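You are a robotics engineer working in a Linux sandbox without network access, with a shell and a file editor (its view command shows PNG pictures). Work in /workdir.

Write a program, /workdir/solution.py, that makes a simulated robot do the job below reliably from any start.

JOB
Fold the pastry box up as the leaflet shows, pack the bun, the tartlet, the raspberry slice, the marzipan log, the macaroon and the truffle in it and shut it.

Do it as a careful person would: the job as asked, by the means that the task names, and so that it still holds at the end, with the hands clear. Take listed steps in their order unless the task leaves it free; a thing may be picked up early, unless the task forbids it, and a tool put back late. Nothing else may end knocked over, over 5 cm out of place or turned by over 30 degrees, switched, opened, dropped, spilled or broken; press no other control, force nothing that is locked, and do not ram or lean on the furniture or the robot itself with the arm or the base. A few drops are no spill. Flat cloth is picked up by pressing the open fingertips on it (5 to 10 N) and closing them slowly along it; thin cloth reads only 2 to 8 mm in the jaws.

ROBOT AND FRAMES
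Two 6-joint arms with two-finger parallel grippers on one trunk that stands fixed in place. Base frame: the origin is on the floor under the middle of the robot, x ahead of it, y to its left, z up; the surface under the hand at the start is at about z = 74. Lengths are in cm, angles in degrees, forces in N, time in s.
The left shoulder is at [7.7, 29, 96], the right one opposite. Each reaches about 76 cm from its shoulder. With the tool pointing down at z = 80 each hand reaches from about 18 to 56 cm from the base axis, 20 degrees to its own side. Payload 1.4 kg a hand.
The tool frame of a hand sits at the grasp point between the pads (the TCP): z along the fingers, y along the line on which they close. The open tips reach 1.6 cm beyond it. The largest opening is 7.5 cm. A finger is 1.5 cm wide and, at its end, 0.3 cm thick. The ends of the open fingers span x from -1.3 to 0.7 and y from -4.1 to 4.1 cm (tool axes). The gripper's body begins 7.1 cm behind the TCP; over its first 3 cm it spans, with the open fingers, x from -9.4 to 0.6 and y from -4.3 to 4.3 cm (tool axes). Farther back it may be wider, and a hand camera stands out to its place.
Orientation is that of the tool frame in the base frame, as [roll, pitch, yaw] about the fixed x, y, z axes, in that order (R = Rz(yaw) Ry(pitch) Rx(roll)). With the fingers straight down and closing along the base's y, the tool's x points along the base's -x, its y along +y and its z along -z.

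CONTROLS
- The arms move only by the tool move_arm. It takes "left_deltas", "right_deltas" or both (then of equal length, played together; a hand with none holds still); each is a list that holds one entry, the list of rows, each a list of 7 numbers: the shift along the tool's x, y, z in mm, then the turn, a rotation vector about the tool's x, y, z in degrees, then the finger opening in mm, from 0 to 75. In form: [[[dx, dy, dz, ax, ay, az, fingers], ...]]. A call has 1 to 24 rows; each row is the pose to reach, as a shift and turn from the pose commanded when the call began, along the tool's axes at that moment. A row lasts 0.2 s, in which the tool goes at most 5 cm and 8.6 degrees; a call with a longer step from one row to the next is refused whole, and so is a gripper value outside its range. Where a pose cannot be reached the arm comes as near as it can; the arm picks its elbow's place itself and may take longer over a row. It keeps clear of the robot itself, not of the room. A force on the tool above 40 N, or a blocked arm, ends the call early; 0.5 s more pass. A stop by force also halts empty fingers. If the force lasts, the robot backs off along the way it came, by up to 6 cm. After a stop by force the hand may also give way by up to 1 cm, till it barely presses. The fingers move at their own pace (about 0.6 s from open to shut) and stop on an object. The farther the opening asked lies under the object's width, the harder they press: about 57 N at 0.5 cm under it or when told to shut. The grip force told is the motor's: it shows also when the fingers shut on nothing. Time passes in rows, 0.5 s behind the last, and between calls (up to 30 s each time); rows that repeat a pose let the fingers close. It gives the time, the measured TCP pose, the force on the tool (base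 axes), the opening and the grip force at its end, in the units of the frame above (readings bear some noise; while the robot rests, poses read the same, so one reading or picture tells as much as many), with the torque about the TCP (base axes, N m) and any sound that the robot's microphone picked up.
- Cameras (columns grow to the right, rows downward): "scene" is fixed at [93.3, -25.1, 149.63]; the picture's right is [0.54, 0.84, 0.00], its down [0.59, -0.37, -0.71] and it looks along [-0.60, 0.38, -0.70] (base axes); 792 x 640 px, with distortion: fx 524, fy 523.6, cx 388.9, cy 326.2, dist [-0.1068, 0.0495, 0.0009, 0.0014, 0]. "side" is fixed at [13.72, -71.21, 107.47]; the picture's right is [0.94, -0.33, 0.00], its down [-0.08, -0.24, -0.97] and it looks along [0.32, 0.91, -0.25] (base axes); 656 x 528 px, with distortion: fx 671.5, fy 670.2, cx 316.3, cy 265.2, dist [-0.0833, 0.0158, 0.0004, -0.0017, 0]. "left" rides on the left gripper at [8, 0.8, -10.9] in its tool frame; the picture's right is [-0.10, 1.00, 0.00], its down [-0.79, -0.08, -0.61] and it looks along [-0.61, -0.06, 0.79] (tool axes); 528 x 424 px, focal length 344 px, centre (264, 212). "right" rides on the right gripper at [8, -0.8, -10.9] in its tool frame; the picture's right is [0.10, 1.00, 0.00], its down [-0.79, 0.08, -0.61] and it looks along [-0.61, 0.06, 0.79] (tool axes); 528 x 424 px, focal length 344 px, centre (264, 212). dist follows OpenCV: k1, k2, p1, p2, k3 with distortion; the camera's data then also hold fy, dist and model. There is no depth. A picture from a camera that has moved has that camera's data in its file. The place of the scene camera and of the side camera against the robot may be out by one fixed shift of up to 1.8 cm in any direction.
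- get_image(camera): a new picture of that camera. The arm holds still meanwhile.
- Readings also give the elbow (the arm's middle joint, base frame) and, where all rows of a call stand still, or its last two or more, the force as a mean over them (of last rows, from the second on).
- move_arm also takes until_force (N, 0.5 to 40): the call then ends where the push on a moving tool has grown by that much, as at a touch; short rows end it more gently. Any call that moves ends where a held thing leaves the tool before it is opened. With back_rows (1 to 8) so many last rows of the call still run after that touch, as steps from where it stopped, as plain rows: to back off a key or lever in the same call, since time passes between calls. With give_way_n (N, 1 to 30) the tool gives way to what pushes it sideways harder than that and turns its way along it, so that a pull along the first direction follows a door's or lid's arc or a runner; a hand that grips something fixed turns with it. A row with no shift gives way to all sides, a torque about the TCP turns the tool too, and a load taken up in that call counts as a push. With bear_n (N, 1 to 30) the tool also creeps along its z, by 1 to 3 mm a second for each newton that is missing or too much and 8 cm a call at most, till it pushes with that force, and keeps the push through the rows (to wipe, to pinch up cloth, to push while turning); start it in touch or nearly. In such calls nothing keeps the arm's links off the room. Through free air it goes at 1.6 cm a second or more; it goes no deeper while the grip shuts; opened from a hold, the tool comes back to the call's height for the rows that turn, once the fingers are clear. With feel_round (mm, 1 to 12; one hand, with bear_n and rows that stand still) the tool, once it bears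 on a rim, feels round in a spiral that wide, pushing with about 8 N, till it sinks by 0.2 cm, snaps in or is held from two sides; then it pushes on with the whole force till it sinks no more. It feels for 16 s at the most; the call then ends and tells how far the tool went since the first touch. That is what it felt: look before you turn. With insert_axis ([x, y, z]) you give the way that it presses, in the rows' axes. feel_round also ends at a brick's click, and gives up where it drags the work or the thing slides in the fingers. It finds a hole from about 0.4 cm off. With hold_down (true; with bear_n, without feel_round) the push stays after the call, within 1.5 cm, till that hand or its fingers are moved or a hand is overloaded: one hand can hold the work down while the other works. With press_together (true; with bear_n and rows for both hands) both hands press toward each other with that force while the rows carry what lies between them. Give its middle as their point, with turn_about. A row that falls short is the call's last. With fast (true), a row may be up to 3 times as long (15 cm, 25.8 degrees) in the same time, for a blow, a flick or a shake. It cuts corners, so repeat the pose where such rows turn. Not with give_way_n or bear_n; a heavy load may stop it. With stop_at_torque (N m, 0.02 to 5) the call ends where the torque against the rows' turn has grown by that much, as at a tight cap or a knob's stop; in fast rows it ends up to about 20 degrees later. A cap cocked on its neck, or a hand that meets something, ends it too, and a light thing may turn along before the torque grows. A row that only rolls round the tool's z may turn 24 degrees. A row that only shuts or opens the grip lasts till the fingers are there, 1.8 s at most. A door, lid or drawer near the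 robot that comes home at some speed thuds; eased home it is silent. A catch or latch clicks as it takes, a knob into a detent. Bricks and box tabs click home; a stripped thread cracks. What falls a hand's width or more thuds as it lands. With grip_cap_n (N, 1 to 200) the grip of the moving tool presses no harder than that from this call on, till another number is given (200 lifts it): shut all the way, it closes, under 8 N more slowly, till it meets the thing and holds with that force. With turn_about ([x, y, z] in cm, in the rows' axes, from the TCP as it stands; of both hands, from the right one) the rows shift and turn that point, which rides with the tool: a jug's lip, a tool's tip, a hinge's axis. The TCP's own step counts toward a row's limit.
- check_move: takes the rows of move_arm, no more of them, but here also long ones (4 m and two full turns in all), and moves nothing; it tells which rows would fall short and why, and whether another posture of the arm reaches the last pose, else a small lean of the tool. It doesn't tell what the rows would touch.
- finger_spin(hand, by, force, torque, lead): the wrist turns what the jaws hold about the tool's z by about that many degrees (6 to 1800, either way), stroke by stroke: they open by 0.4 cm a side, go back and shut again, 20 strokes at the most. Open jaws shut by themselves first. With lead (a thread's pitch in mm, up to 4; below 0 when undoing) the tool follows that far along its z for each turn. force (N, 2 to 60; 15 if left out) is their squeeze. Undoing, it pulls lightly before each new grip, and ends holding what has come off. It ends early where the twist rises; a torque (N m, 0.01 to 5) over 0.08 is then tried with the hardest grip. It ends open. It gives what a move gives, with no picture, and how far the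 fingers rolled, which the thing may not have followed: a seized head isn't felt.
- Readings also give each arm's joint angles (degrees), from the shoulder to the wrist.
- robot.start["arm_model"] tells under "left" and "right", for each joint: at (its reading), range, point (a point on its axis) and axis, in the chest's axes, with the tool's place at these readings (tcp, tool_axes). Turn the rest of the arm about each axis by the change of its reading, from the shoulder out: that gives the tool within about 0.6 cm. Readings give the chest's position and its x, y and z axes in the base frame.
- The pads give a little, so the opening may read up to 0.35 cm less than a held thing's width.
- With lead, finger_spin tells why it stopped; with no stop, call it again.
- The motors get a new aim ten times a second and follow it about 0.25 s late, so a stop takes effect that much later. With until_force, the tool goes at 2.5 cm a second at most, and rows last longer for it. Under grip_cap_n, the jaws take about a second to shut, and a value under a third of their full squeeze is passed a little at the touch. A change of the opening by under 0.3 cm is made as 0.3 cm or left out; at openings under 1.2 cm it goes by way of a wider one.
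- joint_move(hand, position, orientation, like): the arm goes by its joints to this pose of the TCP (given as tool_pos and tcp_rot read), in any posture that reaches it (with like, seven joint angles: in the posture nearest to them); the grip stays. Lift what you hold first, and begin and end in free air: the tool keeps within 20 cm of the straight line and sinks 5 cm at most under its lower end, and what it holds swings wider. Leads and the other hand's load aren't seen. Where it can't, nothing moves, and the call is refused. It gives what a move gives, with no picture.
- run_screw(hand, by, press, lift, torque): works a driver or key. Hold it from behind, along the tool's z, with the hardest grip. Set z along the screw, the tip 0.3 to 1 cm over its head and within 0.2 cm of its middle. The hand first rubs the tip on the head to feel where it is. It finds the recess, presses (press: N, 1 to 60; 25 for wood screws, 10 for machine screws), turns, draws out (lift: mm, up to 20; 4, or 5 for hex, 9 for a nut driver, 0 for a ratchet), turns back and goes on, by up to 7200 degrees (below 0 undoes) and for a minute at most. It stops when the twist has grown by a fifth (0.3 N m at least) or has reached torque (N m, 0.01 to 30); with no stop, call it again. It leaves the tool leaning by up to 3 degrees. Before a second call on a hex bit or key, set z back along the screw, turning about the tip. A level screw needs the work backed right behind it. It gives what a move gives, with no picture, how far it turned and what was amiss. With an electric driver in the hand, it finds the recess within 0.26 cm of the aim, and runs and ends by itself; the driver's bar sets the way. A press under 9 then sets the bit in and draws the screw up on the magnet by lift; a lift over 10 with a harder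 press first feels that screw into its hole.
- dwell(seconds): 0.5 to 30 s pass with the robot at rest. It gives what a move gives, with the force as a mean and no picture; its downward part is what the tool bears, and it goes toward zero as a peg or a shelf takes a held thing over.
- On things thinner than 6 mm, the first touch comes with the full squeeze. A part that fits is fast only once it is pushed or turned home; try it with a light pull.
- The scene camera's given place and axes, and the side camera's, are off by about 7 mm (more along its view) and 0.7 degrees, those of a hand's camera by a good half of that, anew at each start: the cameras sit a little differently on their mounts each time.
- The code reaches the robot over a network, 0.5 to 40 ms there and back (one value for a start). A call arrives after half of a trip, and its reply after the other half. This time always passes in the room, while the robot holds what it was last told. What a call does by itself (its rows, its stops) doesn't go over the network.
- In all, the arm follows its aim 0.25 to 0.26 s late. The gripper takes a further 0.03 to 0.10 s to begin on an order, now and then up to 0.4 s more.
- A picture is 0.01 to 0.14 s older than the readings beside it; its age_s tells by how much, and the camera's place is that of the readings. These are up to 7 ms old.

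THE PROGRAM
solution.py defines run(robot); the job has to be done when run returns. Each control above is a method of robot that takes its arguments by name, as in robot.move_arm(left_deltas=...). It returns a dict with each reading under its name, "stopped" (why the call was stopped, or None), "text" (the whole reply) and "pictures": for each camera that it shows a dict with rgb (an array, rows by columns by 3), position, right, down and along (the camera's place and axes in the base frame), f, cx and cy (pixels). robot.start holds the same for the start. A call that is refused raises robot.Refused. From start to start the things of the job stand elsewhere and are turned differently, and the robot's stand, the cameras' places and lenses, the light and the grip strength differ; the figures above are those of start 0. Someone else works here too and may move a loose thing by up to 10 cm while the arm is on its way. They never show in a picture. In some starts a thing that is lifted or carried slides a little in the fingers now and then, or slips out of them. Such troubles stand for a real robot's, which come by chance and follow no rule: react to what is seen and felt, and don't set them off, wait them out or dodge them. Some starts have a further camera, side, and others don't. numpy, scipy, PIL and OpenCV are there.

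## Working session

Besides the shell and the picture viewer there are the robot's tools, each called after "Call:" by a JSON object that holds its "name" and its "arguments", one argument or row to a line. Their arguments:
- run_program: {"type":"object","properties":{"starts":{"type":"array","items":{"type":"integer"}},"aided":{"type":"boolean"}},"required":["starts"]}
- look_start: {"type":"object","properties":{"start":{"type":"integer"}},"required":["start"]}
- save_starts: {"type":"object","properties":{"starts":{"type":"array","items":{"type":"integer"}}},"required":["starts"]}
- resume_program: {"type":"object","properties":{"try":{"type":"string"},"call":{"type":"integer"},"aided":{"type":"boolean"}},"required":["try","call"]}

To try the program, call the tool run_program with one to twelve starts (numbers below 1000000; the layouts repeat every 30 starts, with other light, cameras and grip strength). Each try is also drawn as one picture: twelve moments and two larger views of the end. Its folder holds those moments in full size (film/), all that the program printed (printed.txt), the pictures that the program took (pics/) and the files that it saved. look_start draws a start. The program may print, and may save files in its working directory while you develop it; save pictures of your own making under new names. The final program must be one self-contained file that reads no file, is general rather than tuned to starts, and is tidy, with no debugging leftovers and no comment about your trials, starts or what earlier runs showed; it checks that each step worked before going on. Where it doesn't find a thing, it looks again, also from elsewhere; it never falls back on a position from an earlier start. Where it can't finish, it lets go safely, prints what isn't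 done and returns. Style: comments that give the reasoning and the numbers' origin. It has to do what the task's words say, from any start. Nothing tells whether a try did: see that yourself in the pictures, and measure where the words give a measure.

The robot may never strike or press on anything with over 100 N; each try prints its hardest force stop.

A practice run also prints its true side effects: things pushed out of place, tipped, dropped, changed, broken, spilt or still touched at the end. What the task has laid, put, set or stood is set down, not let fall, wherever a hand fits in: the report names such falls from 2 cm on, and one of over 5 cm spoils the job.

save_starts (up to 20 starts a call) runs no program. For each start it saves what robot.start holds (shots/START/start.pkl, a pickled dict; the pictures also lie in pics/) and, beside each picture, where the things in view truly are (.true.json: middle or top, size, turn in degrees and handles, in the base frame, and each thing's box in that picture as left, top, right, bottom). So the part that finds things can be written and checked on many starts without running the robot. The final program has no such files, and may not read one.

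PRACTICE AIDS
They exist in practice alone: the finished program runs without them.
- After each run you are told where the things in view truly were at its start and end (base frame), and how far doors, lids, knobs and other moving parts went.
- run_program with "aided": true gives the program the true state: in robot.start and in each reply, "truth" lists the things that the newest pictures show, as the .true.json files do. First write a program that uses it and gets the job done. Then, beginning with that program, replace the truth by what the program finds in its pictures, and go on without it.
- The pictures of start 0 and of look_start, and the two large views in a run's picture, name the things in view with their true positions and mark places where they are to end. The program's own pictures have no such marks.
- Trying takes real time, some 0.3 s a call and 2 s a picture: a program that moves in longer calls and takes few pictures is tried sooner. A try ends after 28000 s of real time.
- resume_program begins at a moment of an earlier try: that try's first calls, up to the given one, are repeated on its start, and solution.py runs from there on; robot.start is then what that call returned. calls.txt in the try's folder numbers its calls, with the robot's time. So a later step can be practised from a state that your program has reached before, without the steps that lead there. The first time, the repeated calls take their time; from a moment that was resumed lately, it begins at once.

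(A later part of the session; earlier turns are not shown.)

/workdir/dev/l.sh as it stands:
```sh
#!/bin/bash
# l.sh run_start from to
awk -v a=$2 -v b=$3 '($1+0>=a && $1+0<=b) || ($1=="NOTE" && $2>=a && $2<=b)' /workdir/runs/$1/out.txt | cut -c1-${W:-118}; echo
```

```bash
cd /workdir; cat dev/build.py; cat dev/xlib.py; cat dev/sum.py; cat dev/locks.py; ls dev; cat dev/x3.py
```

```text
import sys,glob,pickle,base64
src=''.join(open(f).read() for f in sorted(glob.glob('/workdir/src/*.py')))
res=None
if len(sys.argv)>2:
    d=glob.glob(f'/workdir/runs/{sys.argv[2]}*')[0]; M=pickle.load(open(d+'/marks.pkl','rb'))
    if sys.argv[3].isdigit():
        n=int(sys.argv[3]); D=pickle.loads(max([m for m in M.values() if m[0]<=n],key=lambda m:m[0])[1]); log=pickle.load(open(d+'/log.pkl','rb'))
        st=[e for e in log if e[0]==n+1][0][4]; D['T']=[e for e in log if e[0]==n][0][5]; D['box']=(st['place'],st['angles']); D['arms']=st.get('arms') or [dict(calibration=c,sure=False) for c in st['cal']]; b=pickle.dumps(D)
    else: n,b=M[sys.argv[3]]
    res=(n,base64.b64encode(b).decode()); print('resume',d.split('/')[-1],n)
code=src+open('/workdir/dev/wrap.py').read()+open('/workdir/dev/xlib.py').read()+f'\nRESUME={res!r}\n'+open(f'/workdir/dev/{sys.argv[1]}.py').read()
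compile(code,'s','exec'); open('/workdir/solution.py','w').write(code)
# tracing of the real program
def _trace(owner,name,after=None,before=None):
    f=owner[name] if isinstance(owner,dict) else getattr(owner,name)
    def g(*a,**k):
        if before: before(*a,**k)
        try: out=f(*a,**k)
        except Trouble as e:
            if before: say('>> Trouble in',name,str(e)[:110])
            raise
        if after: after(out,*a,**k)
        return out
    if isinstance(owner,dict): owner[name]=g
    else: setattr(owner,name,g)
def _short(a): return ' '.join((f'H{x.point[0]:.0f},{x.point[1]:.0f}f{x.flip}' if isinstance(x,Hinge) else f'{x:.0f}' if isinstance(x,float) else x.side if isinstance(x,Arm) else str(x)) for x in a)
for _n in('pinch_up','overfold','flatten','fold_ear','hold_down','scoop_hook','lift_front','raise_front','lock_front','lift_lid','raise_back','shut_lid'):
    _trace(globals(),_n,before=lambda job,*a,_n=_n,**k: say('>>',job.robot.n,_n,_short(a)))
def _looked(out,job,*g):
    r=job.robot; names=[n for x in g for n in x[-1]]; f=job.last
    if 'pastry box' not in r.T: return say('>>',r.n,'look',job.box.place,*[f'{SHORT[n]}={job.box.angles[n]:.0f}' for n in names],f's{f.support:.2f}')
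    b=r.box(); e=job.box.place-b.place; e[2]=wrap(e[2])
    say('>>',r.n,'look @%.1f,%.1f,%.0f err %.1f,%.1f,%.1f'%(*job.box.place,*e),*[f'{SHORT[n]}={job.box.angles[n]:.0f}/{b.angles[n]:.0f}' for n in NAMES[1:] if n in names or abs(job.box.angles[n]-b.angles[n])>6],f's{f.support:.2f}')
    if 'wall top' in names and len(names)==1: b.angles['wall top']+=b.angles['inner wall']
    if TRUE_ANGLES: job.box.angles.update({n:b.angles[n] for n in names})
_trace(Job,'look',after=_looked)
_trace(Job,'slide',before=lambda job,h,a,path: say('>>',job.robot.n,'slide',_short([h]),path[-1].round(0),len(path)))
_trace(globals(),'plan_slide',after=lambda out,*a: say('>> plan %.2f'%out[0]))
_trace(globals(),'comfort',after=lambda out,g,b,p,n: len(p)==1 and out[0][0]<.55 and say('>> comfort %.2f'%out[0][0]))
_trace(Job,'calibrate',after=lambda out,job,arm,d: say('>>',job.robot.n,'cal',arm.side,out,arm.calibration[:9].round(1)))
_trace(globals(),'solve_calibration',after=lambda out,arm,s,*a: say('>> mis',out[2].round(1)))
_trace(Job,'approach',before=lambda *a: None)
def _bear(out,job):
    r=job.robot
    if 'pastry box' in r.T: r.offset=job.box.place-r.box().place; r.offset[2]=wrap(r.offset[2])
    say('>> bearings',job.box.place,r.offset,'edge',job.ground.edge)
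_trace(Job,'get_bearings',after=_bear)
def _true(job,n):
    t=job.robot.T.get(n); return None if t is None else np.r_[t['centre'][:2]+job.robot.offset[:2],t['foot_top_z'][0],t['yaw']]
def _perr(job,n,p):
    t=_true(job,n)
    if t is None or p is None: return ''
    e=p-t; e[3]=wrap(2*e[3])/2*(n in LONG); k=job.robot.T[n]['tilt']
    return ('e%.1f,%.1f'%tuple(e[:2]) if abs(e[:2]).max()>.65 else '')+(' z%.1f'%e[2] if abs(e[2])>.25 else '')+(' a%.0f'%e[3] if abs(e[3])>10 else '')+(' tilt%d'%k if k>5 else '')
_trace(Job,'locate',after=lambda out,job,n,**k: say('>> P',job.robot.n,n[:3],'?' if out is None else ('in ' if job.box.holds(out[:3]) else '')+_perr(job,n,out)))
_trace(globals(),'choose_grip',after=lambda out,job,n,p: say('>> grip %.2f'%out[0],out[1] and np.round(out[1]),out[2]) or out[0]<.6 and say('>> P grip%.1f'%out[0]))
_trace(globals(),'pick_up',after=lambda out,job,n,w: say('>> P pick',_perr(job,n,out),'o%.1f'%job.right.opening),before=lambda *a:None)
_trace(globals(),'carry',before=lambda *a:None)
_trace(globals(),'set_down',before=lambda *a:None)
_trace(Job,'box_has_stayed',after=lambda out,job: out or say('>> P BOX MOVED'))
TRUE_ANGLES=False
STAGES=dict(bearings=lambda j:j.get_bearings(),sides=lambda j:j.fold_sides(),rcal=lambda j:j.calibrate_right(),ears=lambda j:j.fold_ears(),hook=lambda j:j.crease_hook(),front=lambda j:j.fold_front(),
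  wings=lambda j:[j.fold_flap(n,86) for n in('left lid wing','right lid wing')],flap=lambda j:j.fold_flap('lid flap',74),back=lambda j:j.fold_back(),pack=lambda j:[j.pack(n) for n in PASTRIES]+[j.pack_strays()],shut=lambda j:j.shut())
def stages(job,a,b):
    k=list(STAGES)
    for n in k[k.index(a):k.index(b)+1]: STAGES[n](job); job.robot.mark(n)
# terse summary: sum.py 066 [start]
import sys,glob,re,os
for d in sorted(glob.glob(f'/workdir/runs/{sys.argv[1]}_start{sys.argv[2] if len(sys.argv)>2 else "*"}')):
    if not os.path.exists(d+'/out.txt'): print('####',d,'no out'); continue
    out=['####',os.path.basename(d)]; L=open(d+'/out.txt',errors='ignore').read().split('\n'); last=''
    for i,l in enumerate(L):
        if l.startswith('== MARK'): out.append('\n ['+l[8:]+']')
        elif l.startswith('>> Trouble'):
            t=l.split(None,4)[-1]; t='40N' if 'limit' in t else 'BLOCKED' if 'blocked' in t else 'LOST' if 'left the tool' in t else t[:40]
            if t!=last: out.append(f'!{t}!')
            last=t; continue
        elif m:=re.match(r'>> (\d+) look @(\S+) err (\S+)(.*) s(\S+)',l):
            e=[float(x) for x in m[3].split(',')]; a=[]
            for n,x,y in re.findall(r'(\w+)=(-?\d+)/(-?\d+)',m[4]): a.append(f'{n}={x}' + (f'/{y}' if abs(int(x)-int(y))>4 else ''))
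            out.append('→'+','.join(a)+(f' ERR{m[3]}' if max(abs(e[0]),abs(e[1]))>.45 or abs(e[2])>2 else '')+(f' s{m[5]}' if float(m[5])<.75 else '')+';')
        elif m:=re.match(r'>> (\d+) look \[(.*)\](.*) s(\S+)',l): out.append('→'+m[3].strip().replace(' ',',')+(f' s{m[4]}' if float(m[4])<.75 else '')+';')
        elif m:=re.match(r'>> (\d+) slide \S+ \[(.*)\]',l): out.append(f'{m[1]}:slide({",".join(x.rstrip(".") for x in m[2].split())})')
        elif m:=re.match(r'>> (\d+) (pinch_up|overfold|flatten|scoop_hook|lift_front|raise_front|lock_front|lift_lid|raise_back|shut_lid)',l): out.append(f'{m[1]}:{m[2].split("_")[0]}')
        elif m:=re.match(r'>> \d+ cal (\w+) False',l): out.append(f'!cal {m[1]}!')
        elif m:=re.match(r'>> plan (\S+)',l):
            if float(m[1])<.3: out.append(f'(plan{m[1]})')
        elif l.startswith('>> P '): out.append(l[5:]+';')
        elif l.startswith('!!'): out.append('\n'+'\n'.join(L[i:i+(1 if 'GiveUp' in l else 25)]))
        elif l.startswith('END'): out.append(l)
        elif 'click' in l: out.append('click')
        elif 'thud' in l: out.append('THUD')
        if l.startswith('>>'): last=''
    print(' '.join(out))
import glob,re,sys
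for f in sorted(glob.glob('/workdir/runs/0[4-9]*/out.txt')+glob.glob('/workdir/runs/1*/out.txt')):
    if f.split('/')[-2][:3]<sys.argv[1]: continue
    S={}; cur=None
    def end():
        if cur: print(f.split('/')[-2][:3],f.split('start')[1][:-8],cur['h'],cur['s'],'| maxE %.0f minT %.0f'%(cur['e'],cur['t']),'click' if cur['c'] else 'FAIL','40N' if cur['n'] else '')
    for l in open(f):
        m=re.match(r'>> (\d+) (\w+) (.*)',l)
        if m and m[2] in('lock_front','look'):
            end(); cur=None
            if m[2]=='lock_front': cur=dict(h=m[1]+' '+m[3],s=' '.join(f'{k}={S.get(k,0):.0f}' for k in('F','T','I','lS','rS','lFE','rFE')),e=0,t=99,c=0,n=0)
        elif re.match(r'\d+ [lr] ',l):
            for k,v in re.findall(r'(\w+)=(-?[\d.]+)',l): S[k]=float(v)
            if cur: cur['e']=max(cur['e'],S.get('lFE',0),S.get('rFE',0)); cur['t']=min(cur['t'],S.get('T',0))
        elif cur and 'NOTE' in l: cur['c']|='click' in l; cur['n']|='40 N' in l
    end()
build.py
cal1.py
cal2.py
cal3.py
cals.py
cmds.py
draw.py
dv.py
e1.py
e10.py
e11.py
e2.py
e3.py
e4.py
e5.py
e6.py
e7.py
e8.py
e9.py
ed.py
feas.py
feas2.py
fitk.py
fr.py
kin0.py
l.sh
lag.py
latch.py
lib0.py
lib1.py
lib2.py
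lk.py
locks.py
looks.py
mont.py
off.py
old_30_vision.py
old_50_fold.py
old_60_pastry.py
old_xlib.py
pdata.py
pics.py
pinches.py
pload.py
rect0.py
rect1.py
rect2.py
s.sh
stops.py
sum.py
t1.py
t10.py
t11.py
t12.py
t13.py
t14.py
t15.py
t16.py
t17.py
t18.py
t19.py
t2.py
t20.py
t21.py
t22.py
t23.py
t24.py
t25.py
t26.py
t27.py
t28.py
t29.py
t3.py
t30.py
t31.py
t32.py
t33.py
t34.py
t35.py
t36.py
t4.py
t5.py
t6.py
t7.py
t8.py
t9.py
top.py
top2.py
vis0.py
wrap.py
x1.py
x10.py
x11.py
x2.py
x3.py
x4.py
x5.py
x6.py
x7.py
x8.py
x9.py
x_shut057.py
x_tuck046.py
xlib.py
def main(job): stages(job,'bearings','shut')
```

```bash
cd /workdir; python dev/locks.py 060; python dev/sum.py 073 | cut -c1-700; cat dev/wrap.py
```

```text
065 22 390 (-1, 30) F=44 T=56 I=4 lS=76 rS=74 lFE=76 rFE=76 | maxE 120 minT 49 FAIL 
065 22 420 (-1, 30) F=54 T=61 I=18 lS=81 rS=78 lFE=81 rFE=79 | maxE 113 minT 44 click 
066 13 395 (-1, 30) F=42 T=56 I=6 lS=75 rS=78 lFE=76 rFE=76 | maxE 117 minT 48 FAIL 
066 13 426 (-1, 30) F=53 T=53 I=53 lS=81 rS=81 lFE=81 rFE=81 | maxE 81 minT 53 FAIL 
066 13 466 (-1, 30) F=53 T=56 I=56 lS=84 rS=84 lFE=83 rFE=84 | maxE 100 minT -1 FAIL 
066 13 502 (-1, 30) F=53 T=20 I=63 lS=80 rS=81 lFE=80 rFE=80 | maxE 111 minT 15 FAIL 
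066 13 542 (-1, 30) F=53 T=28 I=68 lS=80 rS=81 lFE=80 rFE=81 | maxE 106 minT -2 FAIL 
066 13 577 (-1, 30) F=53 T=19 I=68 lS=80 rS=81 lFE=80 rFE=80 | maxE 106 minT 15 FAIL 
066 13 614 (-1, 30) F=53 T=26 I=70 lS=80 rS=81 lFE=80 rFE=80 | maxE 105 minT 16 FAIL 
066 14 373 (-1, 30) F=45 T=54 I=6 lS=76 rS=77 lFE=76 rFE=76 | maxE 116 minT 49 click 
066 22 409 (-1, 30) F=44 T=56 I=3 lS=76 rS=76 lFE=76 rFE=76 | maxE 118 minT 39 FAIL 
066 26 553 (-1, 30) F=49 T=50 I=3 lS=79 rS=75 lFE=78 rFE=76 | maxE 116 minT 50 FAIL 
066 3 340 (-1, 30) F=51 T=52 I=5 lS=77 rS=79 lFE=76 rFE=78 | maxE 78 minT 52 FAIL 
066 3 392 (-1, 30) F=49 T=60 I=3 lS=76 rS=82 lFE=75 rFE=80 | maxE 118 minT 52 FAIL 
073 41 366 (-1, 30) F=44 T=57 I=4 lS=75 rS=76 lFE=76 rFE=76 | maxE 117 minT 50 click 
073 43 530 (-1, 30) F=43 T=50 I=7 lS=75 rS=76 lFE=76 rFE=76 | maxE 114 minT 47 click 
073 48 418 (-1, 30) F=50 T=51 I=6 lS=76 rS=76 lFE=76 rFE=76 | maxE 117 minT 49 click 
073 54 344 (-1, 30) F=45 T=54 I=4 lS=75 rS=77 lFE=75 rFE=77 | maxE 77 minT 54 FAIL 
073 54 421 (-1, 30) F=44 T=56 I=3 lS=74 rS=77 lFE=75 rFE=77 | maxE 120 minT 25 FAIL 40N
073 56 418 (-1, 30) F=45 T=54 I=6 lS=75 rS=77 lFE=76 rFE=76 | maxE 133 minT 48 FAIL 
073 56 448 (-1, 30) F=50 T=59 I=8 lS=79 rS=82 lFE=78 rFE=81 | maxE 81 minT 59 FAIL 
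073 56 586 (-1, 22) F=48 T=47 I=-1 lS=79 rS=78 lFE=78 rFE=78 | maxE 118 minT 47 click 
073 58 396 (-1, 30) F=49 T=52 I=5 lS=75 rS=76 lFE=76 rFE=76 | maxE 118 minT 49 click 
073 59 398 (-1, 30) F=46 T=54 I=5 lS=76 rS=77 lFE=76 rFE=76 | maxE 116 minT 50 click 
077 41 509 (-1, 30) F=50 T=7 I=44 lS=80 rS=80 lFE=82 rFE=82 | maxE 125 minT -1 FAIL 
077 41 537 (-1, 30) F=54 T=8 I=59 lS=83 rS=83 lFE=83 rFE=83 | maxE 112 minT 3 FAIL 
077 41 571 (-1, 30) F=54 T=8 I=59 lS=80 rS=80 lFE=82 rFE=83 | maxE 117 minT 0 FAIL 
077 41 619 (-1, 30) F=48 T=8 I=78 lS=83 rS=84 lFE=82 rFE=83 | maxE 112 minT 0 FAIL 
077 41 654 (-1, 30) F=53 T=25 I=82 lS=84 rS=84 lFE=83 rFE=83 | maxE 100 minT -1 FAIL 
077 41 687 (-1, 30) F=49 T=18 I=83 lS=84 rS=84 lFE=82 rFE=83 | maxE 107 minT 4 FAIL 
077 41 725 (-1, 30) F=53 T=24 I=82 lS=84 rS=84 lFE=83 rFE=83 | maxE 101 minT 22 FAIL 
077 41 757 (-1, 30) F=50 T=32 I=82 lS=84 rS=84 lFE=82 rFE=83 | maxE 101 minT 29 FAIL 
079 41 455 (-1, 30) F=44 T=59 I=0 lS=80 rS=79 lFE=82 rFE=82 | maxE 116 minT 56 click 
#### 073_start34 
 [bearings 24] 24:pinch →lS=18; 44:overfold →lS=57; 59:pinch →rS=13; 79:pinch →rS=23; 99:overfold →rS=56; 114:overfold →rS=82; 127:overfold →lS=82; 
 [sides 141] 141:slide(37,25,-1) →; 155:slide(37,25,-1) →; 
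 [rcal 188] →rFE=88/76,rBE=91,lFE=74,lBE=91; 
 [ears 237] 237:pinch →T=9,rFE=88/76; 258:slide(37,26,-7) →rFE=88/76; 276:scoop →T=8,rFE=88/76; 297:scoop →T=8,rFE=88/76; 318:scoop →T=8,rFE=88/76; 339:scoop →T=7,rFE=88/76; 360:scoop →T=7,rFE=88/76; 381:scoop →T=8,rFE=88/76; 402:scoop →T=8,rFE=88/76; 423:scoop →T=8,rFE=88/76; 444:scoop →T=7,rFE=88/76; 
!! GiveUp the inner wall isn't creased END 460 None
#### 073_start41 
 [bearings 25] 25:pinch →rS=17; 46:pinch →rS=24; 67:overfold →rS=58; 82:slide(38,26,45) →; 97:pinch →lS=21; 117:overfold →lS=57; 132:overfold →lS=82; 146:slide(38,22,1) →; 159:overfold →rS=83; 
 [sides 173] 
 [rcal 192] →rFE=86/76,rBE=90,lFE=74,lBE=91; 
 [ears 241] 241:pinch →T=7,rFE=86/76; 268:scoop →T=49,rFE=86/76; 284:overfold →T=65/60,rFE=86/76; 
 [hook 299] 304:lift →F=20,T=57,I=11/4,rFE=86/76; 324:raise →F=34,T=52/60,I=19/4,rS=83/77,rFE=86/76; 345:raise →F=40,T=50/56,I=17/4,rS=83/76,rFE=86/76,lS=82/75; 366:lock click →F=91,T=73/81,I=98; 
 [front 400] 400:slide(39,23,-3) →; 414:pinch →lW=21; 435:overfold →lW=65/57; 450:flatten →lW=84; 465:flatten →lW=93; 480:slide(37,22,1) →; 494:pinch →rW=11; 514:pinch →rW=19; 535:overfold →rW=55; 550:overfold →rW=83; 565:flatten →rW=92; 
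 [wings 580] 580:pinch →LF=24; 601:overfold →LF=57; 616:overfold →LF=81; 
 [flap 631] 631:slide(34,17,1) →; 651:lift →B=18,L=1; 672:raise →B=43,L=7; 
 [back 690] 711 bun ; pick  o4.5; 727 bun in ; 776 tar ?; 
!! GiveUp the tartlet can't be found END 776 None
#### 073_start43 
 [bearings 25] 25:pinch →lS=20; 45:overfold →lS=58; 60:slide(41,23,10) →; 73:pinch →rS=6; 93:pinch →rS=7; 114:pinch →rS=12; 135:pinch →rS=15; 159:pinch →rS=23; 179:overfold →rS=58; 194:overfold →rS=82; 208:slide(41,23,11) →; 220:overfold →lS=80; 
 [sides 234] 234:slide(38,23,-2) →; 
 [rcal 268] →rFE=76,rBE=91,lFE=73,lBE=92; 
 [ears 315] 315:pinch →T=8; 342:scoop →; →T=7; 372:scoop →; →T=6; 401:scoop →T=6; 422:scoop →T=18,I=0/6; 443:scoop →T=51/45,I=0/9; 459:overfold →T=63/56,I=0/9; 
 [hook 473] 473:slide(37,22,-1) →T=63/56,I=0/9; 491:lift →F=25,T=54,I=1/7; 510:raise →F=44,T=54,I=1/7,rS=82/76; 530:lock click →F=90,T=74/80,I=100; 
 [front 558] 558:slide(39,22,-3) →; 570:pinch →lW=18; 591:overfold →lW=58; 605:overfold →lW=78; 618:flatten →lW=90; 632:slide(37,21,-0) →; 645:pinch →rW=11; 665:pinch →rW=18; 686:overfold →rW=52/57; 701:overfold →rW=83; 716:flatten →rW=87; 
 [wings 731] 731:pinch →LF=91/22; 
 [flap 752] 752:slide(34,17,-1) →LF=91/22; 772:lift !the fingers missed the lid's flap! →B=2,L=-4,LF=91/22; 790:lift !the fingers missed the lid's flap! →B=1,L=-4,LF=91/22; 809:lift !the fingers missed the lid's flap! →B=1,L=-3,LF=91/22; 827:lift !the fingers missed the lid's flap! →B=1,L=-4,LF=91/22; 845:lift !the fingers missed the lid's flap! →B=2,L=-4,LF=91/22; 863:lift !the fingers missed the lid's flap! →B=1,L=-3,LF=91/22; 
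!! GiveUp the back wall isn't folded END 875 None
#### 073_start48 
 [bearings 25] 25:pinch →lS=17; 45:pinch →lS=31; 65:overfold →lS=74; 80:slide(30,7,-71) →; 94:pinch →rS=16; 115:pinch →rS=28; 136:overfold →rS=82; 151:slide(40,19,17) →; 165:overfold →lS=81; 
 [sides 180] 180:slide(38,20,-4) →; 
 [rcal 213] →rFE=86/76,rBE=90,lFE=73,lBE=92; 
 [ears 260] 260:pinch →T=8,rFE=86/76; 287:scoop →T=49,I=0/6,rFE=86/76; 303:overfold →T=64/59,rFE=86/76; 
 [hook 318] 323:lift →F=20,T=67/60,I=1/6,rFE=86/76; 343:raise →F=33,T=55/60,I=18/5,rFE=86/76; 358:slide(39,20,-2) →I=18/5,rFE=86/76; 377:raise →F=40,T=66/55,I=1,rS=82/76,rFE=86/76; 397:raise →F=45/50,T=62/51,I=1,rFE=86/76; 418:lock click →F=91,T=74/80,I=99; 
 [front 445] 445:pinch →lW=20; 466:overfold !the left hand fell short of a pose! →lW=0/22 ERR-0.9,0.5,1.1; 472:slide(37,20,-7) !row 12 steps farther than a row can; not! →lW=0/22 ERR-0.9,0.5,1.1; 474:slide(43,18,8) !row 12 steps farther than a row can; not! →lW=0/22 ERR-0.9,0.5,1.0; 476:slide(37,20,-7) !row 12 steps farther than a row can; not! →lW=0/22 ERR-0.8,0.5,1.1; 478:slide(37,20,-7) !row 12 steps farther than a row can; not! →lW=0/22 ERR-0.8,0.5,1.1; 480:slide(34,18,-13) !row 12 steps farther than a row can; not! →lW=0/22 ERR-0.7,0.4,1.1; 482:slide(34,18,-13) !row 12 steps farther than a row can; not! →lW=0/22 ERR-0.7,0.4,1.2; 484:slide(34,18,-13) !row 12 steps farther than a row can;
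!! GiveUp the left lid wing isn't folded END 486 None
#### 073_start54 
 [bearings 24] 24:pinch →lS=19; 44:overfold →lS=55; 57:slide(39,30,21) →; 68:pinch →rS=9; 88:pinch →rS=18; 109:overfold →rS=58; 124:overfold →rS=83; 139:overfold →lS=80; 
 [sides 152] 152:slide(37,26,-3) →; 
 [rcal 185] →rFE=88/76,rBE=90,lFE=74,lBE=92; 
 [ears 231] 231:pinch →T=9,rFE=88/76; 256:scoop →T=50/45,rFE=88/76; 272:overfold →T=64,rFE=88/76; 
 [hook 286] 286:slide(37,24,-0) →rFE=88/76; 303:lift →F=26,T=58,I=-2/4,rFE=88/77; 323:raise →F=42,T=57,I=38/4,rS=83/77,rFE=88/77; 344:lock →I=38/4,rS=83/77,rFE=88/77; →F=22,T=62,I=0,rS=83/77,rFE=88/76; 383:slide(36,22,-1) →rFE=88/76; 400:raise →F=43,T=61/56,I=0,rFE=88/77,lS=80/74; 421:lock !40N! 
!! GiveUp the box can't be made out END 467 None
#### 073_start56 
 [bearings 25] 25:pinch →lS=18; 45:overfold !40N! →lS=18; 59:overfold →lS=56; 74:slide(41,28,24) →; 87:pinch →rS=16; 107:pinch →rS=28; 128:overfold →rS=82; 143:overfold →lS=80; 
 [sides 156] 156:slide(38,28,0) →; 
 [rcal 190] →rFE=76,rBE=90,lFE=77,lBE=91; 
 [ears 237] 237:pinch →T=10; 258:slide(38,27,-7) →; 276:scoop →T=47/41,I=0/7; 292:overfold →T=64/58,I=0/7; 
 [hook 307] 307:slide(38,20,-9) →I=0/7; 320:slide(38,20,-8) →I=0/7; 339:lift →F=20,T=59,I=10; 353:slide(37,21,-2) →; 366:slide(38,20,-8) →; 380:slide(38,20,-8) →; 397:raise →F=41,T=64/54,I=2; 418:lock →F=43/50,T=63,I=29/7; 448:lock →F=43/50,I=29/7; →F=26/37,T=43,I=-3 s0.68; 479:slide(37,21,-3) →F=26/37; 492:slide(38,20,-9) →F=26/37; 506:slide(38,20,-8) →F=26/37; 525:raise →F=45/50,T=54/47,I=-1; 540:slide(38,20,-9) →T=54/47,lS=80/73; 554:slide(38,20,-9) →T=54/47; 567:slide(38,20,-6) →T=54/47; 586:lock click →F=91,T=74/81,I=98; 
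 [front 613] 613:pinch →lW=18/25; 634:overfold →lW=66/58; 649:flatten →lW=90; 664:pinch !BLOCKED! →rW=15; 684:pinch →rW=22; 705:overfold →rW=55; 720:overfold →rW=82; 735:flatten →rW=92; 
 [wings 749] 749:pinch →LF=20; 769:overfold →LF=57; 783:overfold →LF=80; 
 [flap 798] 798:slide(37,15,3) →; 818:lift →B=19,L=-2; (plan0.28) 839:raise →B=46,L=5; 
 [back 857] 906 bun ?; 
!! GiveUp the bun can't be found END 906 None
#### 073_start58 
 [bearings 24] 24:pinch !40N! →lS=-0; 38:pinch →lS=20; 59:overfold →lS=58; 73:slide(39,23,19) →; 86:pinch →rS=15; 106:pinch →rS=21; 127:overfold →rS=58; 142:overfold →rS=82; 157:slide(39,23,23) →; 169:overfold →lS=81; 
 [sides 182] 182:slide(38,23,1) →; 
 [rcal 216] →rFE=76,rBE=91,lFE=75,lBE=92; 
 [ears 262] 262:pinch →T=8; 289:scoop →T=47/42; 305:overfold →T=65/60; 
 [hook 319] 319:slide(37,22,1) →; 336:lift →F=21,T=63/57,I=1; 356:raise →F=39,T=63/56,I=2; 375:raise →F=46,T=60/52,I=1,lS=81/75; 396:lock click →F=89,T=75/80,I=100; 
 [front 431] 431:slide(39,22,-4) →; 445:pinch →lW=25; 465:overfold →lW=62/57; 480:flatten →lW=85; 495:flatten →lW=91; 510:slide(37,22,1) →; 523:pinch →rW=13; 543:pinch !40N! →rW=23; 565:overfold →rW=56; 580:overfold →rW=82; 594:flatten →rW=91; 
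 [wings 609] 609:pinch →LF=29/22; 630:overfold →LF=60; 645:overfold →LF=82; 
 [flap 660] 660:slide(35,16,-2) →; 681:lift →B=21,L=-2; 701:raise →B=45,L=5; 
 [back 718] 764 bun ; !the bun has been moved! 770 bun ; !the bun has been moved! 776 bun ; !the bun has been moved! 782 bun ; pick e-0.8,-0.4 o4.5; 800 bun ?; 802 tar ; pick  o4.8; 823 tar ?; 857 ras ; pick  o2.9; 873 ras in  a-44; 875 mar ; pick  o2.5; 891 mar in ; 928 mac ; pick  o3.6; 944 mac ?; 946 tru ; pick  o3.1; 963 tru in ; 
 [pack 963] 963:shut →B=92/87,L=86/93 ERR0.2,0.5,0.9; 
 [shut 991] END 991 None
#### 073_start59 
 [bearings 25] 25:pinch →lS=18; 44:overfold →lS=56; 59:slide(31,21,-75) →; 72:pinch →rS=11; 92:pinch →rS=20; 113:overfold →rS=56; 128:slide(31,25,14) →; 143:overfold →rS=83; 157:slide(40,23,17) →; 171:overfold →lS=81; 
 [sides 185] 185:slide(37,26,-0) →; 
 [rcal 217] →rFE=88/76,rBE=91,lFE=75,lBE=91; 
 [ears 264] 264:pinch →T=8,rFE=88/76; 289:scoop →T=18,rFE=88/76; 310:scoop →T=51,rFE=88/76; 326:overfold →T=64,rFE=88/76; 
 [hook 340] 340:slide(36,22,-0) →rFE=88/76; 357:lift →F=23,T=65/60,I=0/5,rFE=88/76; 377:raise →F=45,T=60/54,I=1,rS=83/77,rFE=88/76; 398:lock click →F=90,T=75/81,I=99; 
 [front 426] 426:slide(38,22,-6) →; 439:pinch →lW=21; 459:overfold →lW=56; 473:overfold →lW=77; 487:flatten →lW=92; 501:slide(37,22,-1) →; 515:pinch →rW=11; 535:pinch →rW=23; 556:overfold →rW=54; 571:overfold →rW=84; 585:flatten →rW=91; 
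 [wings 600] 600:pinch →LF=21; 621:overfold →LF=59; 636:overfold →LF=81; 
 [flap 651] 651:slide(33,16,-0) →; 671:lift →B=17,L=1; 692:raise →B=43,L=6; 
 [back 709] 718 bun ; pick  o4.3; 732 bun in ; 734 tar ; !the fingers missed the tartlet! 746 tar ; pick  o4.8; 764 tar in ; 766 ras ; pick  a26 o2.8; BOX MOVED; →; 791 ras e-0.7,-0.2; pick  o2.8; 805 ras in ; 808 mar ; pick e-0.8,-0.2 o2.5; 823 mar in ; 825 mac e-0.8,-0.4; pick e-0.7,-0.3 o3.5; 842 mac in ; 844 tru e-1.0,-0.2; pick e-1.1,-0.3 o3.1; 861 tru in ; 
 [pack 861] 861:shut →B=94/87,L=84/93 ERR0.3,0.5,0.2; 
 [shut 889] END 889 None

# ================= dev only =================
import zlib, pickle, base64, time, traceback
np.set_printoptions(precision=2, suppress=True, linewidth=200)
_out=open('out.txt','w')
def say(*a):
    _out.write(' '.join(str(x) for x in a)+'\n'); _out.flush()
SHORT={'front wall':'F','wall top':'T','inner wall':'I','back wall':'B','lid':'L','lid flap':'LF','right side':'rS','left side':'lS','right front ear':'rFE','left front ear':'lFE','right back ear':'rBE','left back ear':'lBE','right lid wing':'rW','left lid wing':'lW'}
class Logged:
    def __init__(s,robot,n0=0):
        s.r=robot; s.start=robot.start; s.Refused=robot.Refused; s.n=n0; s.log=[]; s.T={}; s.shown={}; s.job=None; s.marks={}; s.offset=np.zeros(3); s.verbose=True; s.sides=['left']; s.see(robot.start)
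    def see(s,rep):
        t=rep.get('truth') or []
        for x in (t if isinstance(t,list) else t['things']): s.T[x['name']]=x
    def __getattr__(s,name):
        def call(**k):
            rep=getattr(s.r,name)(**k); s.n+=1; s.see(rep); j=s.job
            st=None if j is None or getattr(j,'box',None) is None else dict(place=j.box.place.copy(),angles=dict(j.box.angles),cal=[j.left.calibration.copy(),j.right.calibration.copy()],arms=[{k:getattr(a,k) for k in('calibration','aim','aim_opening','sure')} for a in(j.left,j.right)])
            s.log.append((s.n,name,k,dict(rep),st,dict(s.T)))
            if name=='move_arm': s.sides=[h for h in('left','right') if h+'_deltas' in k]
            if name not in('get_image','check_move'):
                odd=[l for l in rep['text'].split('\n') if l and not l.startswith(('t:','left_','right_','chest','left joints allow','right joints allow','stops so far'))]
                if odd: say('   NOTE',s.n,' | '.join(odd)[:170])
                if s.verbose and j is not None and getattr(j,'box',None) is not None:
                    pass
                    for h in getattr(s,'sides',['left']):
                        arm=getattr(j,h); arm.read(rep); s.line(arm,rep)
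            return rep
        return call
    def box(s):
        t=s.T['pastry box']; b=Box(np.r_[t['centre'][:2],t['yaw']]+s.offset)
        for n in NAMES[1:]: b.angles[n]=s.T.get('pastry box '+n,{}).get('now',0.)
        return b
    def line(s,arm,rep):
        b=s.box() if 'pastry box' in s.T else s.job.box; tip,R=arm.pose(); p=(tip-b.origin)@b.R; ch=[]
        if 'pastry box' in s.T:
            for n in NAMES[1:]:
                if abs(b.angles[n]-s.shown.get(n,0))>.7: ch.append(f'{SHORT[n]}={b.angles[n]:.{int(n in("wall top","inner wall") and b.angles[n]>65)}f}'); s.shown[n]=b.angles[n]
            t=s.T['pastry box']; pl=np.r_[b.place,t['tilt']]
            if np.abs(pl-s.shown.get('pl',0)).max()>.25: ch.append('@%.1f,%.1f,%.1f t%.0f'%tuple(pl)); s.shown['pl']=pl
        z=b.R.T@R[:,2]; f=b.R.T@np.array(rep.get(arm.side+'_mean force',arm.force))
        say(f"{s.n} {arm.side[0]} {p[0]:.1f},{p[1]:.1f},{p[2]:.2f} z{np.degrees(np.arcsin(z[0])):.0f},{np.degrees(np.arcsin(z[1])):.0f} o{arm.opening:.2f} g{arm.grip:.0f} f{f[0]:.0f},{f[1]:.0f},{f[2]:.0f}",*ch)
    def mark(s,name):
        j=s.job; say('== MARK',name,s.n)
        s.marks[name]=(s.n,pickle.dumps(dict(T=s.T,offset=s.offset,arms=[{k:getattr(a,k) for k in('calibration','aim','aim_opening','sure')} for a in(j.left,j.right)],box=(j.box.place,j.box.angles),extra=dict(mount=j.mount,ground=zlib.compress(pickle.dumps(j.ground.__dict__)),pastries=getattr(j,'pastries',None) and {k:tuple(v) for k,v in j.pastries.items()}))))
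def run(robot):
    r=Logged(robot,RESUME[0] if RESUME else 0); job=(Job if 'Job' in globals() else Body)(r); r.job=job
    if RESUME:
        d=pickle.loads(base64.b64decode(RESUME[1])); r.T={**d['T'],**r.T}; r.offset=d.get('offset',np.zeros(3))
        for a,x in zip((job.left,job.right),d['arms']): a.__dict__.update(x)
        job.box=Box(*d['box']); job.mount=d['extra']['mount']; job.ground=Ground.__new__(Ground); job.ground.__dict__.update(pickle.loads(zlib.decompress(d['extra']['ground'])))
        r.marks['resumed']=(RESUME[0],base64.b64decode(RESUME[1]))
    try: main(job)
    except GiveUp as e: say('!! GiveUp',e)
    except Exception: say('!!'+traceback.format_exc()[-900:])
    finally: say('END',r.n,r.log[-1][3].get('t') if r.log else 0); pickle.dump(r.log,open('log.pkl','wb')); pickle.dump(r.marks,open('marks.pkl','wb'))
```

```bash
cd /workdir; bash dev/l.sh 079_start41 455 488; echo; bash dev/l.sh 066_start13 395 426; echo; bash dev/l.sh 073_start56 418 446; echo; bash dev/l.sh 073_start54 421 440
```

```text
455 l -2.2,2.5,-0.28 z0,-26 o0.00 g41 f-3,0,18
456 r 0.3,-11.4,10.41 z30,39 o7.46 g0 f-2,-2,3
458 r 0.2,-11.3,7.55 z30,39 o7.46 g0 f1,-0,1
459 r 0.3,-11.3,7.28 z30,39 o7.46 g0 f-1,1,0
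460 r 0.2,-9.7,4.28 z30,39 o7.46 g0 f-3,-5,4
461 r 0.3,-6.3,6.88 z31,48 o7.49 g1 f2,-7,2 F=93 T=56 rFE=106 lFE=106 @38.0,22.2,1.2 t0
462 r 0.3,-6.4,6.53 z31,48 o6.73 g1 f-0,-9,4 rFE=107 lFE=106
463 r 0.2,-5.8,5.01 z30,28 o5.49 g0 f-1,-12,7 T=65.1 I=9 rFE=115 lS=81 lFE=115
464 r 0.2,-5.7,5.02 z30,20 o4.99 g4 f-3,-15,11 T=67.5 I=13 rFE=116 lS=83 lFE=116
465 r 0.4,-5.9,5.36 z31,35 o6.14 g2 f1,-7,5 F=92 T=65 I=2 rFE=105 lFE=105
466 r 0.3,-5.8,4.76 z30,27 o5.56 g0 f-4,-15,7 T=65.7 I=14 rFE=104 lS=84 lFE=104
467 r 0.2,-5.9,4.25 z30,16 o4.76 g3 f-4,-16,10 F=91 T=68.4 I=28 lS=87
468 r -0.2,-6.2,1.92 z29,4 o3.85 g3 f5,3,7 T=98.3 I=39 rFE=91 lS=90 lFE=91
   NOTE 469 stopped in row 5 (right hand): the held thing left the tool; the commanded pose is now the measured one
469 r -0.3,-6.8,0.83 z29,1 o3.20 g2 f3,4,0 F=90 T=97.4 I=53 rFE=90 lFE=90
470 l -2.2,2.3,-0.29 z0,-26 o0.00 g41 f4,2,20
470 r -0.6,-6.6,0.63 z28,1 o3.20 g2 f5,3,5
471 r -0.6,-6.9,0.54 z28,1 o2.63 g10 f2,0,9 I=61
472 r -0.3,-8.0,0.94 z29,0 o0.86 g37 f2,3,-3 T=71.8 I=108.4 lS=88
473 r -0.3,-8.0,0.94 z29,0 o0.86 g36 f1,1,-3
474 r -0.3,-8.0,0.81 z29,0 o0.86 g37 f-3,-6,2 T=72.7 I=107.6
475 r -0.4,-7.9,0.87 z29,0 o0.86 g37 f2,3,1
   NOTE 476 heard: click, click
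476 r -0.4,-8.2,6.66 z30,30 o0.00 g42 f2,3,-0 T=80.5 I=98.5
477 r -0.3,-8.1,6.63 z30,30 o0.00 g42 f4,4,-2
478 r -0.4,-8.2,12.45 z29,30 o0.00 g43 f2,3,-2 rBE=90
479 r -0.4,-8.2,12.72 z30,30 o0.00 g42 f1,1,-1
480 r -14.8,-67.4,21.68 z-0,-0 o0.00 g43 f2,-1,0
481 l -2.6,1.9,7.14 z-1,-28 o0.00 g41 f-1,-0,-2
482 l -2.8,1.9,12.88 z-1,-28 o0.00 g41 f-1,0,-2
483 l -2.8,1.9,12.87 z-1,-28 o0.00 g41 f-0,-1,-1
484 l -7.1,-14.8,16.64 z9,10 o0.00 g41 f0,1,-1 rS=89
486 l -3.0,-0.9,17.28 z-3,-4 o0.00 g41 f-4,2,0
487 l 2.1,3.1,16.97 z-4,-13 o0.00 g41 f-0,-0,-1


395 l -2.5,2.5,-0.19 z0,-27 o0.00 g44 f-4,-1,19
396 r 0.2,-11.5,10.19 z30,39 o7.50 g0 f1,1,2
398 r 0.4,-11.4,7.49 z30,39 o7.50 g0 f-1,-1,3
399 r 0.2,-11.4,7.33 z29,39 o7.50 g0 f1,1,-1
400 r 0.3,-9.8,4.30 z29,39 o7.50 g0 f-1,-3,2
401 r 0.3,-6.1,6.71 z30,48 o7.50 g0 f-0,-8,4 F=94 T=48 rFE=110 lFE=109
402 r 0.3,-6.3,6.58 z30,49 o6.85 g2 f-2,-9,-0
403 r 0.0,-5.7,4.91 z29,28 o5.49 g0 f-1,-12,6 T=61 I=14 rFE=116 lS=80 lFE=116 @38.0,24.4,-4.9 t0
404 r -0.0,-5.6,4.93 z29,20 o5.02 g6 f-6,-18,14 F=93 T=60 I=19 rFE=117 lS=81 lFE=117
405 r 0.1,-5.8,4.88 z30,36 o6.14 g1 f1,-4,3 F=92 T=63 I=8 rFE=107 lFE=108
406 r 0.1,-5.8,4.66 z29,28 o5.58 g0 f-2,-10,6 T=64 I=17 lS=83
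407 r -0.1,-5.8,4.12 z29,16 o4.77 g1 f-5,-17,10 F=91 T=76 I=20 lS=88 @38.0,24.4,-3.9 t0
408 r -0.1,-6.0,3.66 z30,4 o4.06 g6 f-3,-15,12 T=77 I=36 rFE=104 lS=92 lFE=104
409 r -0.5,-6.9,0.51 z28,1 o2.91 g7 f-3,-12,5 F=89 T=96 I=60 rFE=90 lS=90 lFE=90 lBE=89 @38.0,24.5,-4.9 t0
410 r -0.5,-6.9,0.46 z28,1 o2.57 g10 f3,2,8 I=62
411 r -0.2,-8.0,0.72 z29,0 o0.87 g34 f1,3,1 T=69 I=111 lS=88
412 r 0.1,-7.4,1.91 z30,2 o2.36 g1 f4,10,-3 F=88 T=72 I=89
413 r -0.1,-7.1,7.15 z30,8 o5.98 g0 f3,6,1 F=53 T=53 I=53 rFE=81 lS=81 lFE=81
414 r -2.2,-68.7,21.60 z1,-4 o0.00 g44 f3,-1,2 rS=81
415 r -7.6,-70.9,21.99 z0,-0 o0.00 g45 f-4,4,-4
416 l -2.9,1.9,7.12 z-0,-28 o0.00 g44 f-1,-1,-1
417 l -7.8,-13.7,17.09 z11,8 o0.00 g44 f1,-1,1
419 l -2.8,-0.1,17.49 z-1,-6 o0.00 g44 f3,-2,0
420 l 1.2,3.3,17.07 z-2,-14 o0.00 g44 f-1,-0,1
422 l -2.5,2.1,7.54 z1,-28 o0.00 g44 f1,0,1
424 l -2.7,2.2,2.32 z1,-28 o0.00 g45 f-1,-1,2
425 l -2.9,2.1,1.94 z0,-28 o0.00 g45 f0,-1,0
426 l -2.6,2.5,-0.21 z1,-27 o0.00 g44 f-3,0,20


418 l -2.7,2.4,0.01 z1,-26 o0.00 g38 f-1,0,21
419 r -0.2,-11.5,10.55 z30,39 o7.47 g0 f-1,-1,3
421 r -0.2,-11.2,7.49 z30,39 o7.47 g0 f1,1,3
422 r -0.3,-11.3,7.26 z30,39 o7.47 g0 f1,0,-1
423 r -0.3,-9.8,4.10 z30,38 o7.47 g0 f-1,-3,2
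424 r -0.4,-6.0,6.77 z30,48 o7.50 g1 f-2,-10,8 F=96 T=48 rFE=124 lFE=119
425 r -0.3,-6.2,6.04 z30,48 o6.85 g1 f0,-6,2 F=95 rFE=117 lS=74 lFE=112
426 r -0.3,-5.5,4.97 z29,28 o5.60 g0 f-5,-17,8 F=97 T=55 I=12 rFE=125 lS=75 lFE=124
427 r -0.4,-5.4,5.19 z30,20 o5.05 g5 f-3,-16,12 I=15 rFE=126 lS=76 lFE=125
428 r -0.3,-5.5,5.44 z31,35 o6.05 g2 f1,-6,5 T=57 I=7 rFE=125 lS=75 lFE=122 @38.0,20.6,-6.9 t0
429 r -0.4,-5.6,4.89 z30,27 o5.45 g0 f-3,-16,6 T=56 I=12 rFE=126 lS=76 lFE=124
430 r -0.5,-5.5,5.17 z30,17 o4.88 g6 f-4,-16,13 I=16 rFE=127 lS=77 lFE=126
431 r -0.5,-5.2,5.52 z30,5 o3.90 g0 f-4,-16,17 T=61 I=15 rFE=131 lS=79 lFE=129
432 r -0.4,-5.0,5.49 z31,4 o3.20 g0 f-3,-7,18 F=96 T=62 rFE=132 lS=79 lFE=131
433 r -0.3,-4.7,5.42 z31,5 o2.48 g0 f-2,-6,19 T=65 I=13 rFE=133 lFE=132
434 r 0.2,-4.5,5.60 z33,6 o0.00 g39 f0,6,7 F=93 T=71.7 I=11 rFE=126 lS=83 lFE=126
435 r -0.4,-6.8,7.13 z31,8 o6.05 g0 f4,11,-1 F=50 T=68.2 I=8 rFE=81 lS=79 lFE=78
436 r -5.3,-67.4,21.61 z0,-0 o0.00 g40 f4,-1,1 rS=82
437 r -5.3,-67.4,21.61 z0,-0 o0.00 g39 f2,-1,0
438 l -3.2,2.0,7.29 z-1,-28 o0.00 g38 f-5,-1,-1
439 l -8.1,-14.0,17.17 z11,8 o0.00 g39 f6,-3,1 T=59
441 l -2.5,-0.8,17.74 z-3,-4 o0.00 g38 f1,-1,-0
442 l 2.8,2.9,17.12 z-5,-13 o0.00 g39 f-2,-1,-1
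444 l -2.6,1.8,7.81 z0,-28 o0.00 g38 f1,-0,2
446 l -2.6,1.8,2.39 z-0,-28 o0.00 g38 f0,-0,2


421 l -2.5,2.5,-0.11 z1,-26 o0.00 g42 f-2,-0,22
422 r 0.5,-11.7,10.42 z30,39 o7.48 g0 f-3,-3,3
424 r 0.5,-11.6,7.58 z30,39 o7.48 g0 f-1,-0,3
425 r 0.3,-11.7,7.22 z29,39 o7.48 g0 f-0,0,-0
426 r 0.2,-9.9,4.34 z29,39 o7.48 g0 f-2,-4,2
427 r 0.1,-6.3,6.75 z30,48 o7.50 g2 f-1,-8,7 F=95 T=50 rFE=114 lS=75 lFE=111 @36.4,22.6,-0.4 t0
428 r 0.1,-6.5,6.49 z30,48 o6.72 g1 f-1,-10,4 rFE=117 lFE=112
429 r 0.2,-5.9,5.04 z30,27 o5.46 g0 f-4,-13,8 T=57 I=13 rFE=119 lS=78 lFE=118
430 r 0.2,-5.7,5.21 z30,20 o5.00 g0 f-4,-17,13 I=16 rFE=120 lS=79 lFE=119
431 r 0.4,-6.0,5.20 z31,35 o6.11 g2 f1,-7,4 F=94 T=59 I=5 rFE=111 lFE=111
432 r 0.3,-5.9,4.85 z30,27 o5.54 g1 f-2,-14,5 T=63 I=13 rFE=113 lS=81 lFE=113
433 r 0.2,-5.9,4.66 z30,17 o4.89 g8 f-2,-14,13 F=92 T=57 I=30 lS=83
434 r 0.2,-6.0,4.58 z30,5 o4.41 g19 f-3,-13,17 F=92 T=41 I=58 rFE=111 lS=85 lFE=111
435 r 0.2,-6.5,4.42 z30,1 o3.65 g24 f-3,-9,17 T=25 I=82.9 rFE=106 lS=86 lFE=106
   NOTE 436 stopped in row 4 (right hand): the force on the tool passed its limit at 40 N (the readings are from after
436 r -0.4,-7.3,0.65 z29,-1 o2.60 g2 f0,2,0 F=88 T=84.4 I=75.2 rFE=90 lS=89 lFE=90
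437 r -1.0,-6.8,6.05 z28,-2 o4.75 g16 f4,10,-5 F=69 T=27 I=67.9 B=11 rFE=86 lS=81 lFE=85 @35.2,21.1,-3.4 t11
438 l -1.8,3.8,8.17 z-1,-30 o0.00 g42 f-0,-0,-2 F=58 T=35 I=72.0 B=3 rFE=83 lFE=82 @34.7,22.7,-2.4 t9
439 r -0.8,-7.8,12.45 z28,-1 o4.68 g14 f1,2,-1 F=49 T=37 rFE=80 lFE=79 @34.6,22.7,-2.4 t17
440 r -0.7,-7.8,12.60 z28,-2 o4.68 g14 f-3,-7,-4
```

```bash
cd /workdir; python dev/sum.py 076 41 | cut -c1-900; python dev/sum.py 077 41 | cut -c1-500;  bash dev/l.sh 076_start41 120 175
```

```text
#### 076_start41 
 [bearings 25] 25:pinch →rS=17; 46:pinch →rS=24; 67:overfold →rS=58; 81:slide(39,24,42) →; 96:pinch →lS=20; 116:overfold →lS=56; 129:overfold →lS=82; 143:flatten →lS=85; 158:slide(37,22,-1) →; 173:overfold →rS=83; 187:flatten →rS=84; 201:flatten →rS=84; 216:flatten →rS=83; 231:flatten →rS=83; 245:flatten →rS=83; 259:flatten →rS=83; 273:slide(37,22,-0) →; 285:flatten →rS=84; 300:flatten →rS=84; 
!! GiveUp the right side isn't folded END 315 None
#### 077_start41 143:slide(37,22,1) →; 157:overfold →rS=83; 171:flatten →rS=83; 185:flatten →rS=84; 200:flatten →lS=83; 213:flatten →lS=83; 
 [sides 227] 
 [rcal 247] →rFE=96/82,rBE=91,lFE=80,lBE=91; 
 [ears 293] 293:pinch →T=6,I=0/7,rFE=96/82; 314:pinch →T=12/4,I=0/12,rFE=96/83; 335:pinch →T=17/5,I=0/17,rFE=96/83; 362:scoop !the box seems to have been moved! →T=17/5,I=0/17,rFE=96/82; 378:scoop →T=50/9,I=0/48,rFE=96/82; 394:overfold →T=61/9,I=0/58,rFE=96/82; 
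 [hook 409] 409:slide(37,22,0) →T=61/9,I=0/57,rFE=96/82; 428:lift →F=15/22,T=63/9,I=7/57,rFE=96/82; 448:lift →F=23/30,T=57/7,I=-1/44,rFE=96/82; 468:raise →F=37/42,T=52/7,I=2/44,rFE=96/82; 488:raise →F=45/50,T=55/7,I=-2/44,rFE=96/82; 509:lock →F=51,T=64/8,I=3/59,rFE=96/83; 537:lock →F=51,T=63/8,I=5/59,rFE=96/82; 571:lock →F=43/48,T=64/8,I=23/78,rFE=96/82; 603:slide(37,22,0) →T=64/8,I=23/78,rFE=96/82; 619:lock →F=49,T=63/25,I=44/81,rFE=96/83; 654:lock →F=44/49,T=59/18,I=44/82,rFE=96/82; 687:lock →
!! GiveUp the front wall isn't locked END 784 None
120 l -11.4,-0.4,1.22 z25,0 o4.16 g0 f-1,-0,2
121 l -11.5,-0.4,3.29 z28,0 o0.21 g55 f1,0,-2 lS=59 @39.0,24.9,42.2 t0
122 l -8.9,-0.3,3.61 z-11,0 o0.21 g55 f0,2,8 lS=98
123 l -8.8,-0.3,3.61 z-10,0 o0.21 g55 f0,2,8
124 l -10.7,-0.3,8.10 z0,-0 o4.00 g0 f-1,2,-1 lS=55 @38.7,24.4,42.2 t0
125 l 1.3,6.0,16.82 z-12,-7 o0.00 g42 f-0,-1,-0
127 l -11.0,2.8,17.73 z1,4 o0.00 g42 f-2,5,-3
128 l -16.6,-4.2,17.12 z13,4 o0.00 g42 f1,0,-0
130 l -11.1,-0.1,8.34 z14,-0 o3.90 g0 f1,-0,2
132 l -11.1,-0.2,5.60 z14,-0 o3.90 g0 f-0,0,2
133 l -11.2,0.1,5.18 z14,1 o3.90 g0 f-1,0,-2
134 l -9.3,-0.2,1.00 z14,-0 o3.90 g0 f-2,1,1
135 l -9.8,-0.3,1.23 z16,-0 o0.21 g55 f1,-2,-1 lS=74 @39.4,25.2,42.2 t0
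136 l -8.3,0.0,0.68 z-49,0 o0.21 g55 f-6,6,9 lS=138 lFE=-2 lBE=-2
137 l -8.3,0.0,0.68 z-49,0 o0.21 g55 f-2,2,7 lFE=-6 lBE=-6
138 l -9.9,-0.1,7.66 z-0,0 o4.00 g0 f3,-4,-1 lS=82 lFE=-1 lBE=-1
139 l 2.2,6.1,16.71 z-12,-7 o0.00 g42 f-0,-1,-0
141 l -9.6,2.3,17.91 z-1,5 o0.00 g42 f0,-2,-0
142 l -14.4,-6.3,17.10 z11,8 o0.00 g42 f-0,2,1
144 l -8.8,-0.2,11.74 z-1,1 o7.15 g0 f-0,-0,1
145 l -7.7,-0.2,7.95 z-3,-0 o7.15 g0 f-1,-1,2
147 l -7.8,-0.1,6.45 z-3,-0 o7.15 g0 f0,-0,2
148 l -7.8,-0.1,6.17 z-3,0 o7.15 g0 f-0,-1,-0
149 l -7.7,-0.1,0.01 z-3,-0 o6.53 g0 f-2,1,17 @39.1,25.0,42.2 t0
150 l -5.8,0.0,0.63 z-29,-0 o3.22 g3 f-2,-0,14 lS=136 lFE=-4 lBE=-4
151 l -6.2,0.0,0.61 z-31,-0 o2.29 g4 f-4,2,16 rS=57 lS=140 lFE=-8 lBE=-8
152 l -6.1,0.1,0.57 z-32,-1 o2.29 g5 f-3,0,15 lS=141 lFE=-11 lBE=-11
153 l -9.4,0.1,7.39 z-10,1 o6.84 g0 f0,-0,-4 lS=84 lFE=-1 lBE=-1 @40.1,26.4,44.2 t0
154 l 1.5,5.8,17.02 z-12,-7 o0.00 g42 f-2,1,-1
156 l -10.4,2.3,17.94 z-0,5 o0.00 g42 f-2,6,-2
157 l -15.6,-6.1,17.13 z12,7 o0.00 g43 f-2,3,-1
159 l -10.2,-0.1,11.23 z6,0 o2.99 g0 f0,-6,0
160 l -9.8,-0.1,7.90 z6,0 o2.99 g0 f-1,-1,1
162 l -9.8,-0.1,6.79 z6,0 o2.99 g0 f-0,-1,2
163 l -9.8,0.2,6.47 z6,0 o2.99 g0 f0,-3,-2
164 l -9.5,0.0,2.81 z6,-0 o0.21 g54 f-0,1,1
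165 l -9.7,-0.4,2.88 z7,-0 o0.21 g55 f3,0,2 lS=82 @38.6,22.5,-0.8 t0
166 l -9.8,-0.4,2.87 z8,-0 o0.21 g55 f2,-0,2
167 l -9.7,-0.3,2.89 z8,-0 o0.21 g55 f0,2,0 @38.3,22.5,-0.8 t0
168 l -11.3,0.1,7.78 z5,0 o3.02 g0 f0,0,-2
169 l -2.3,14.9,22.45 z0,-13 o0.00 g41 f-2,-0,-2
171 l -13.6,-1.8,22.90 z9,3 o0.00 g42 f2,-1,2
172 l -15.3,-4.9,22.47 z13,4 o0.00 g41 f2,0,1
174 l 10.9,0.4,8.17 z-12,-0 o3.90 g0 f4,-1,1
```

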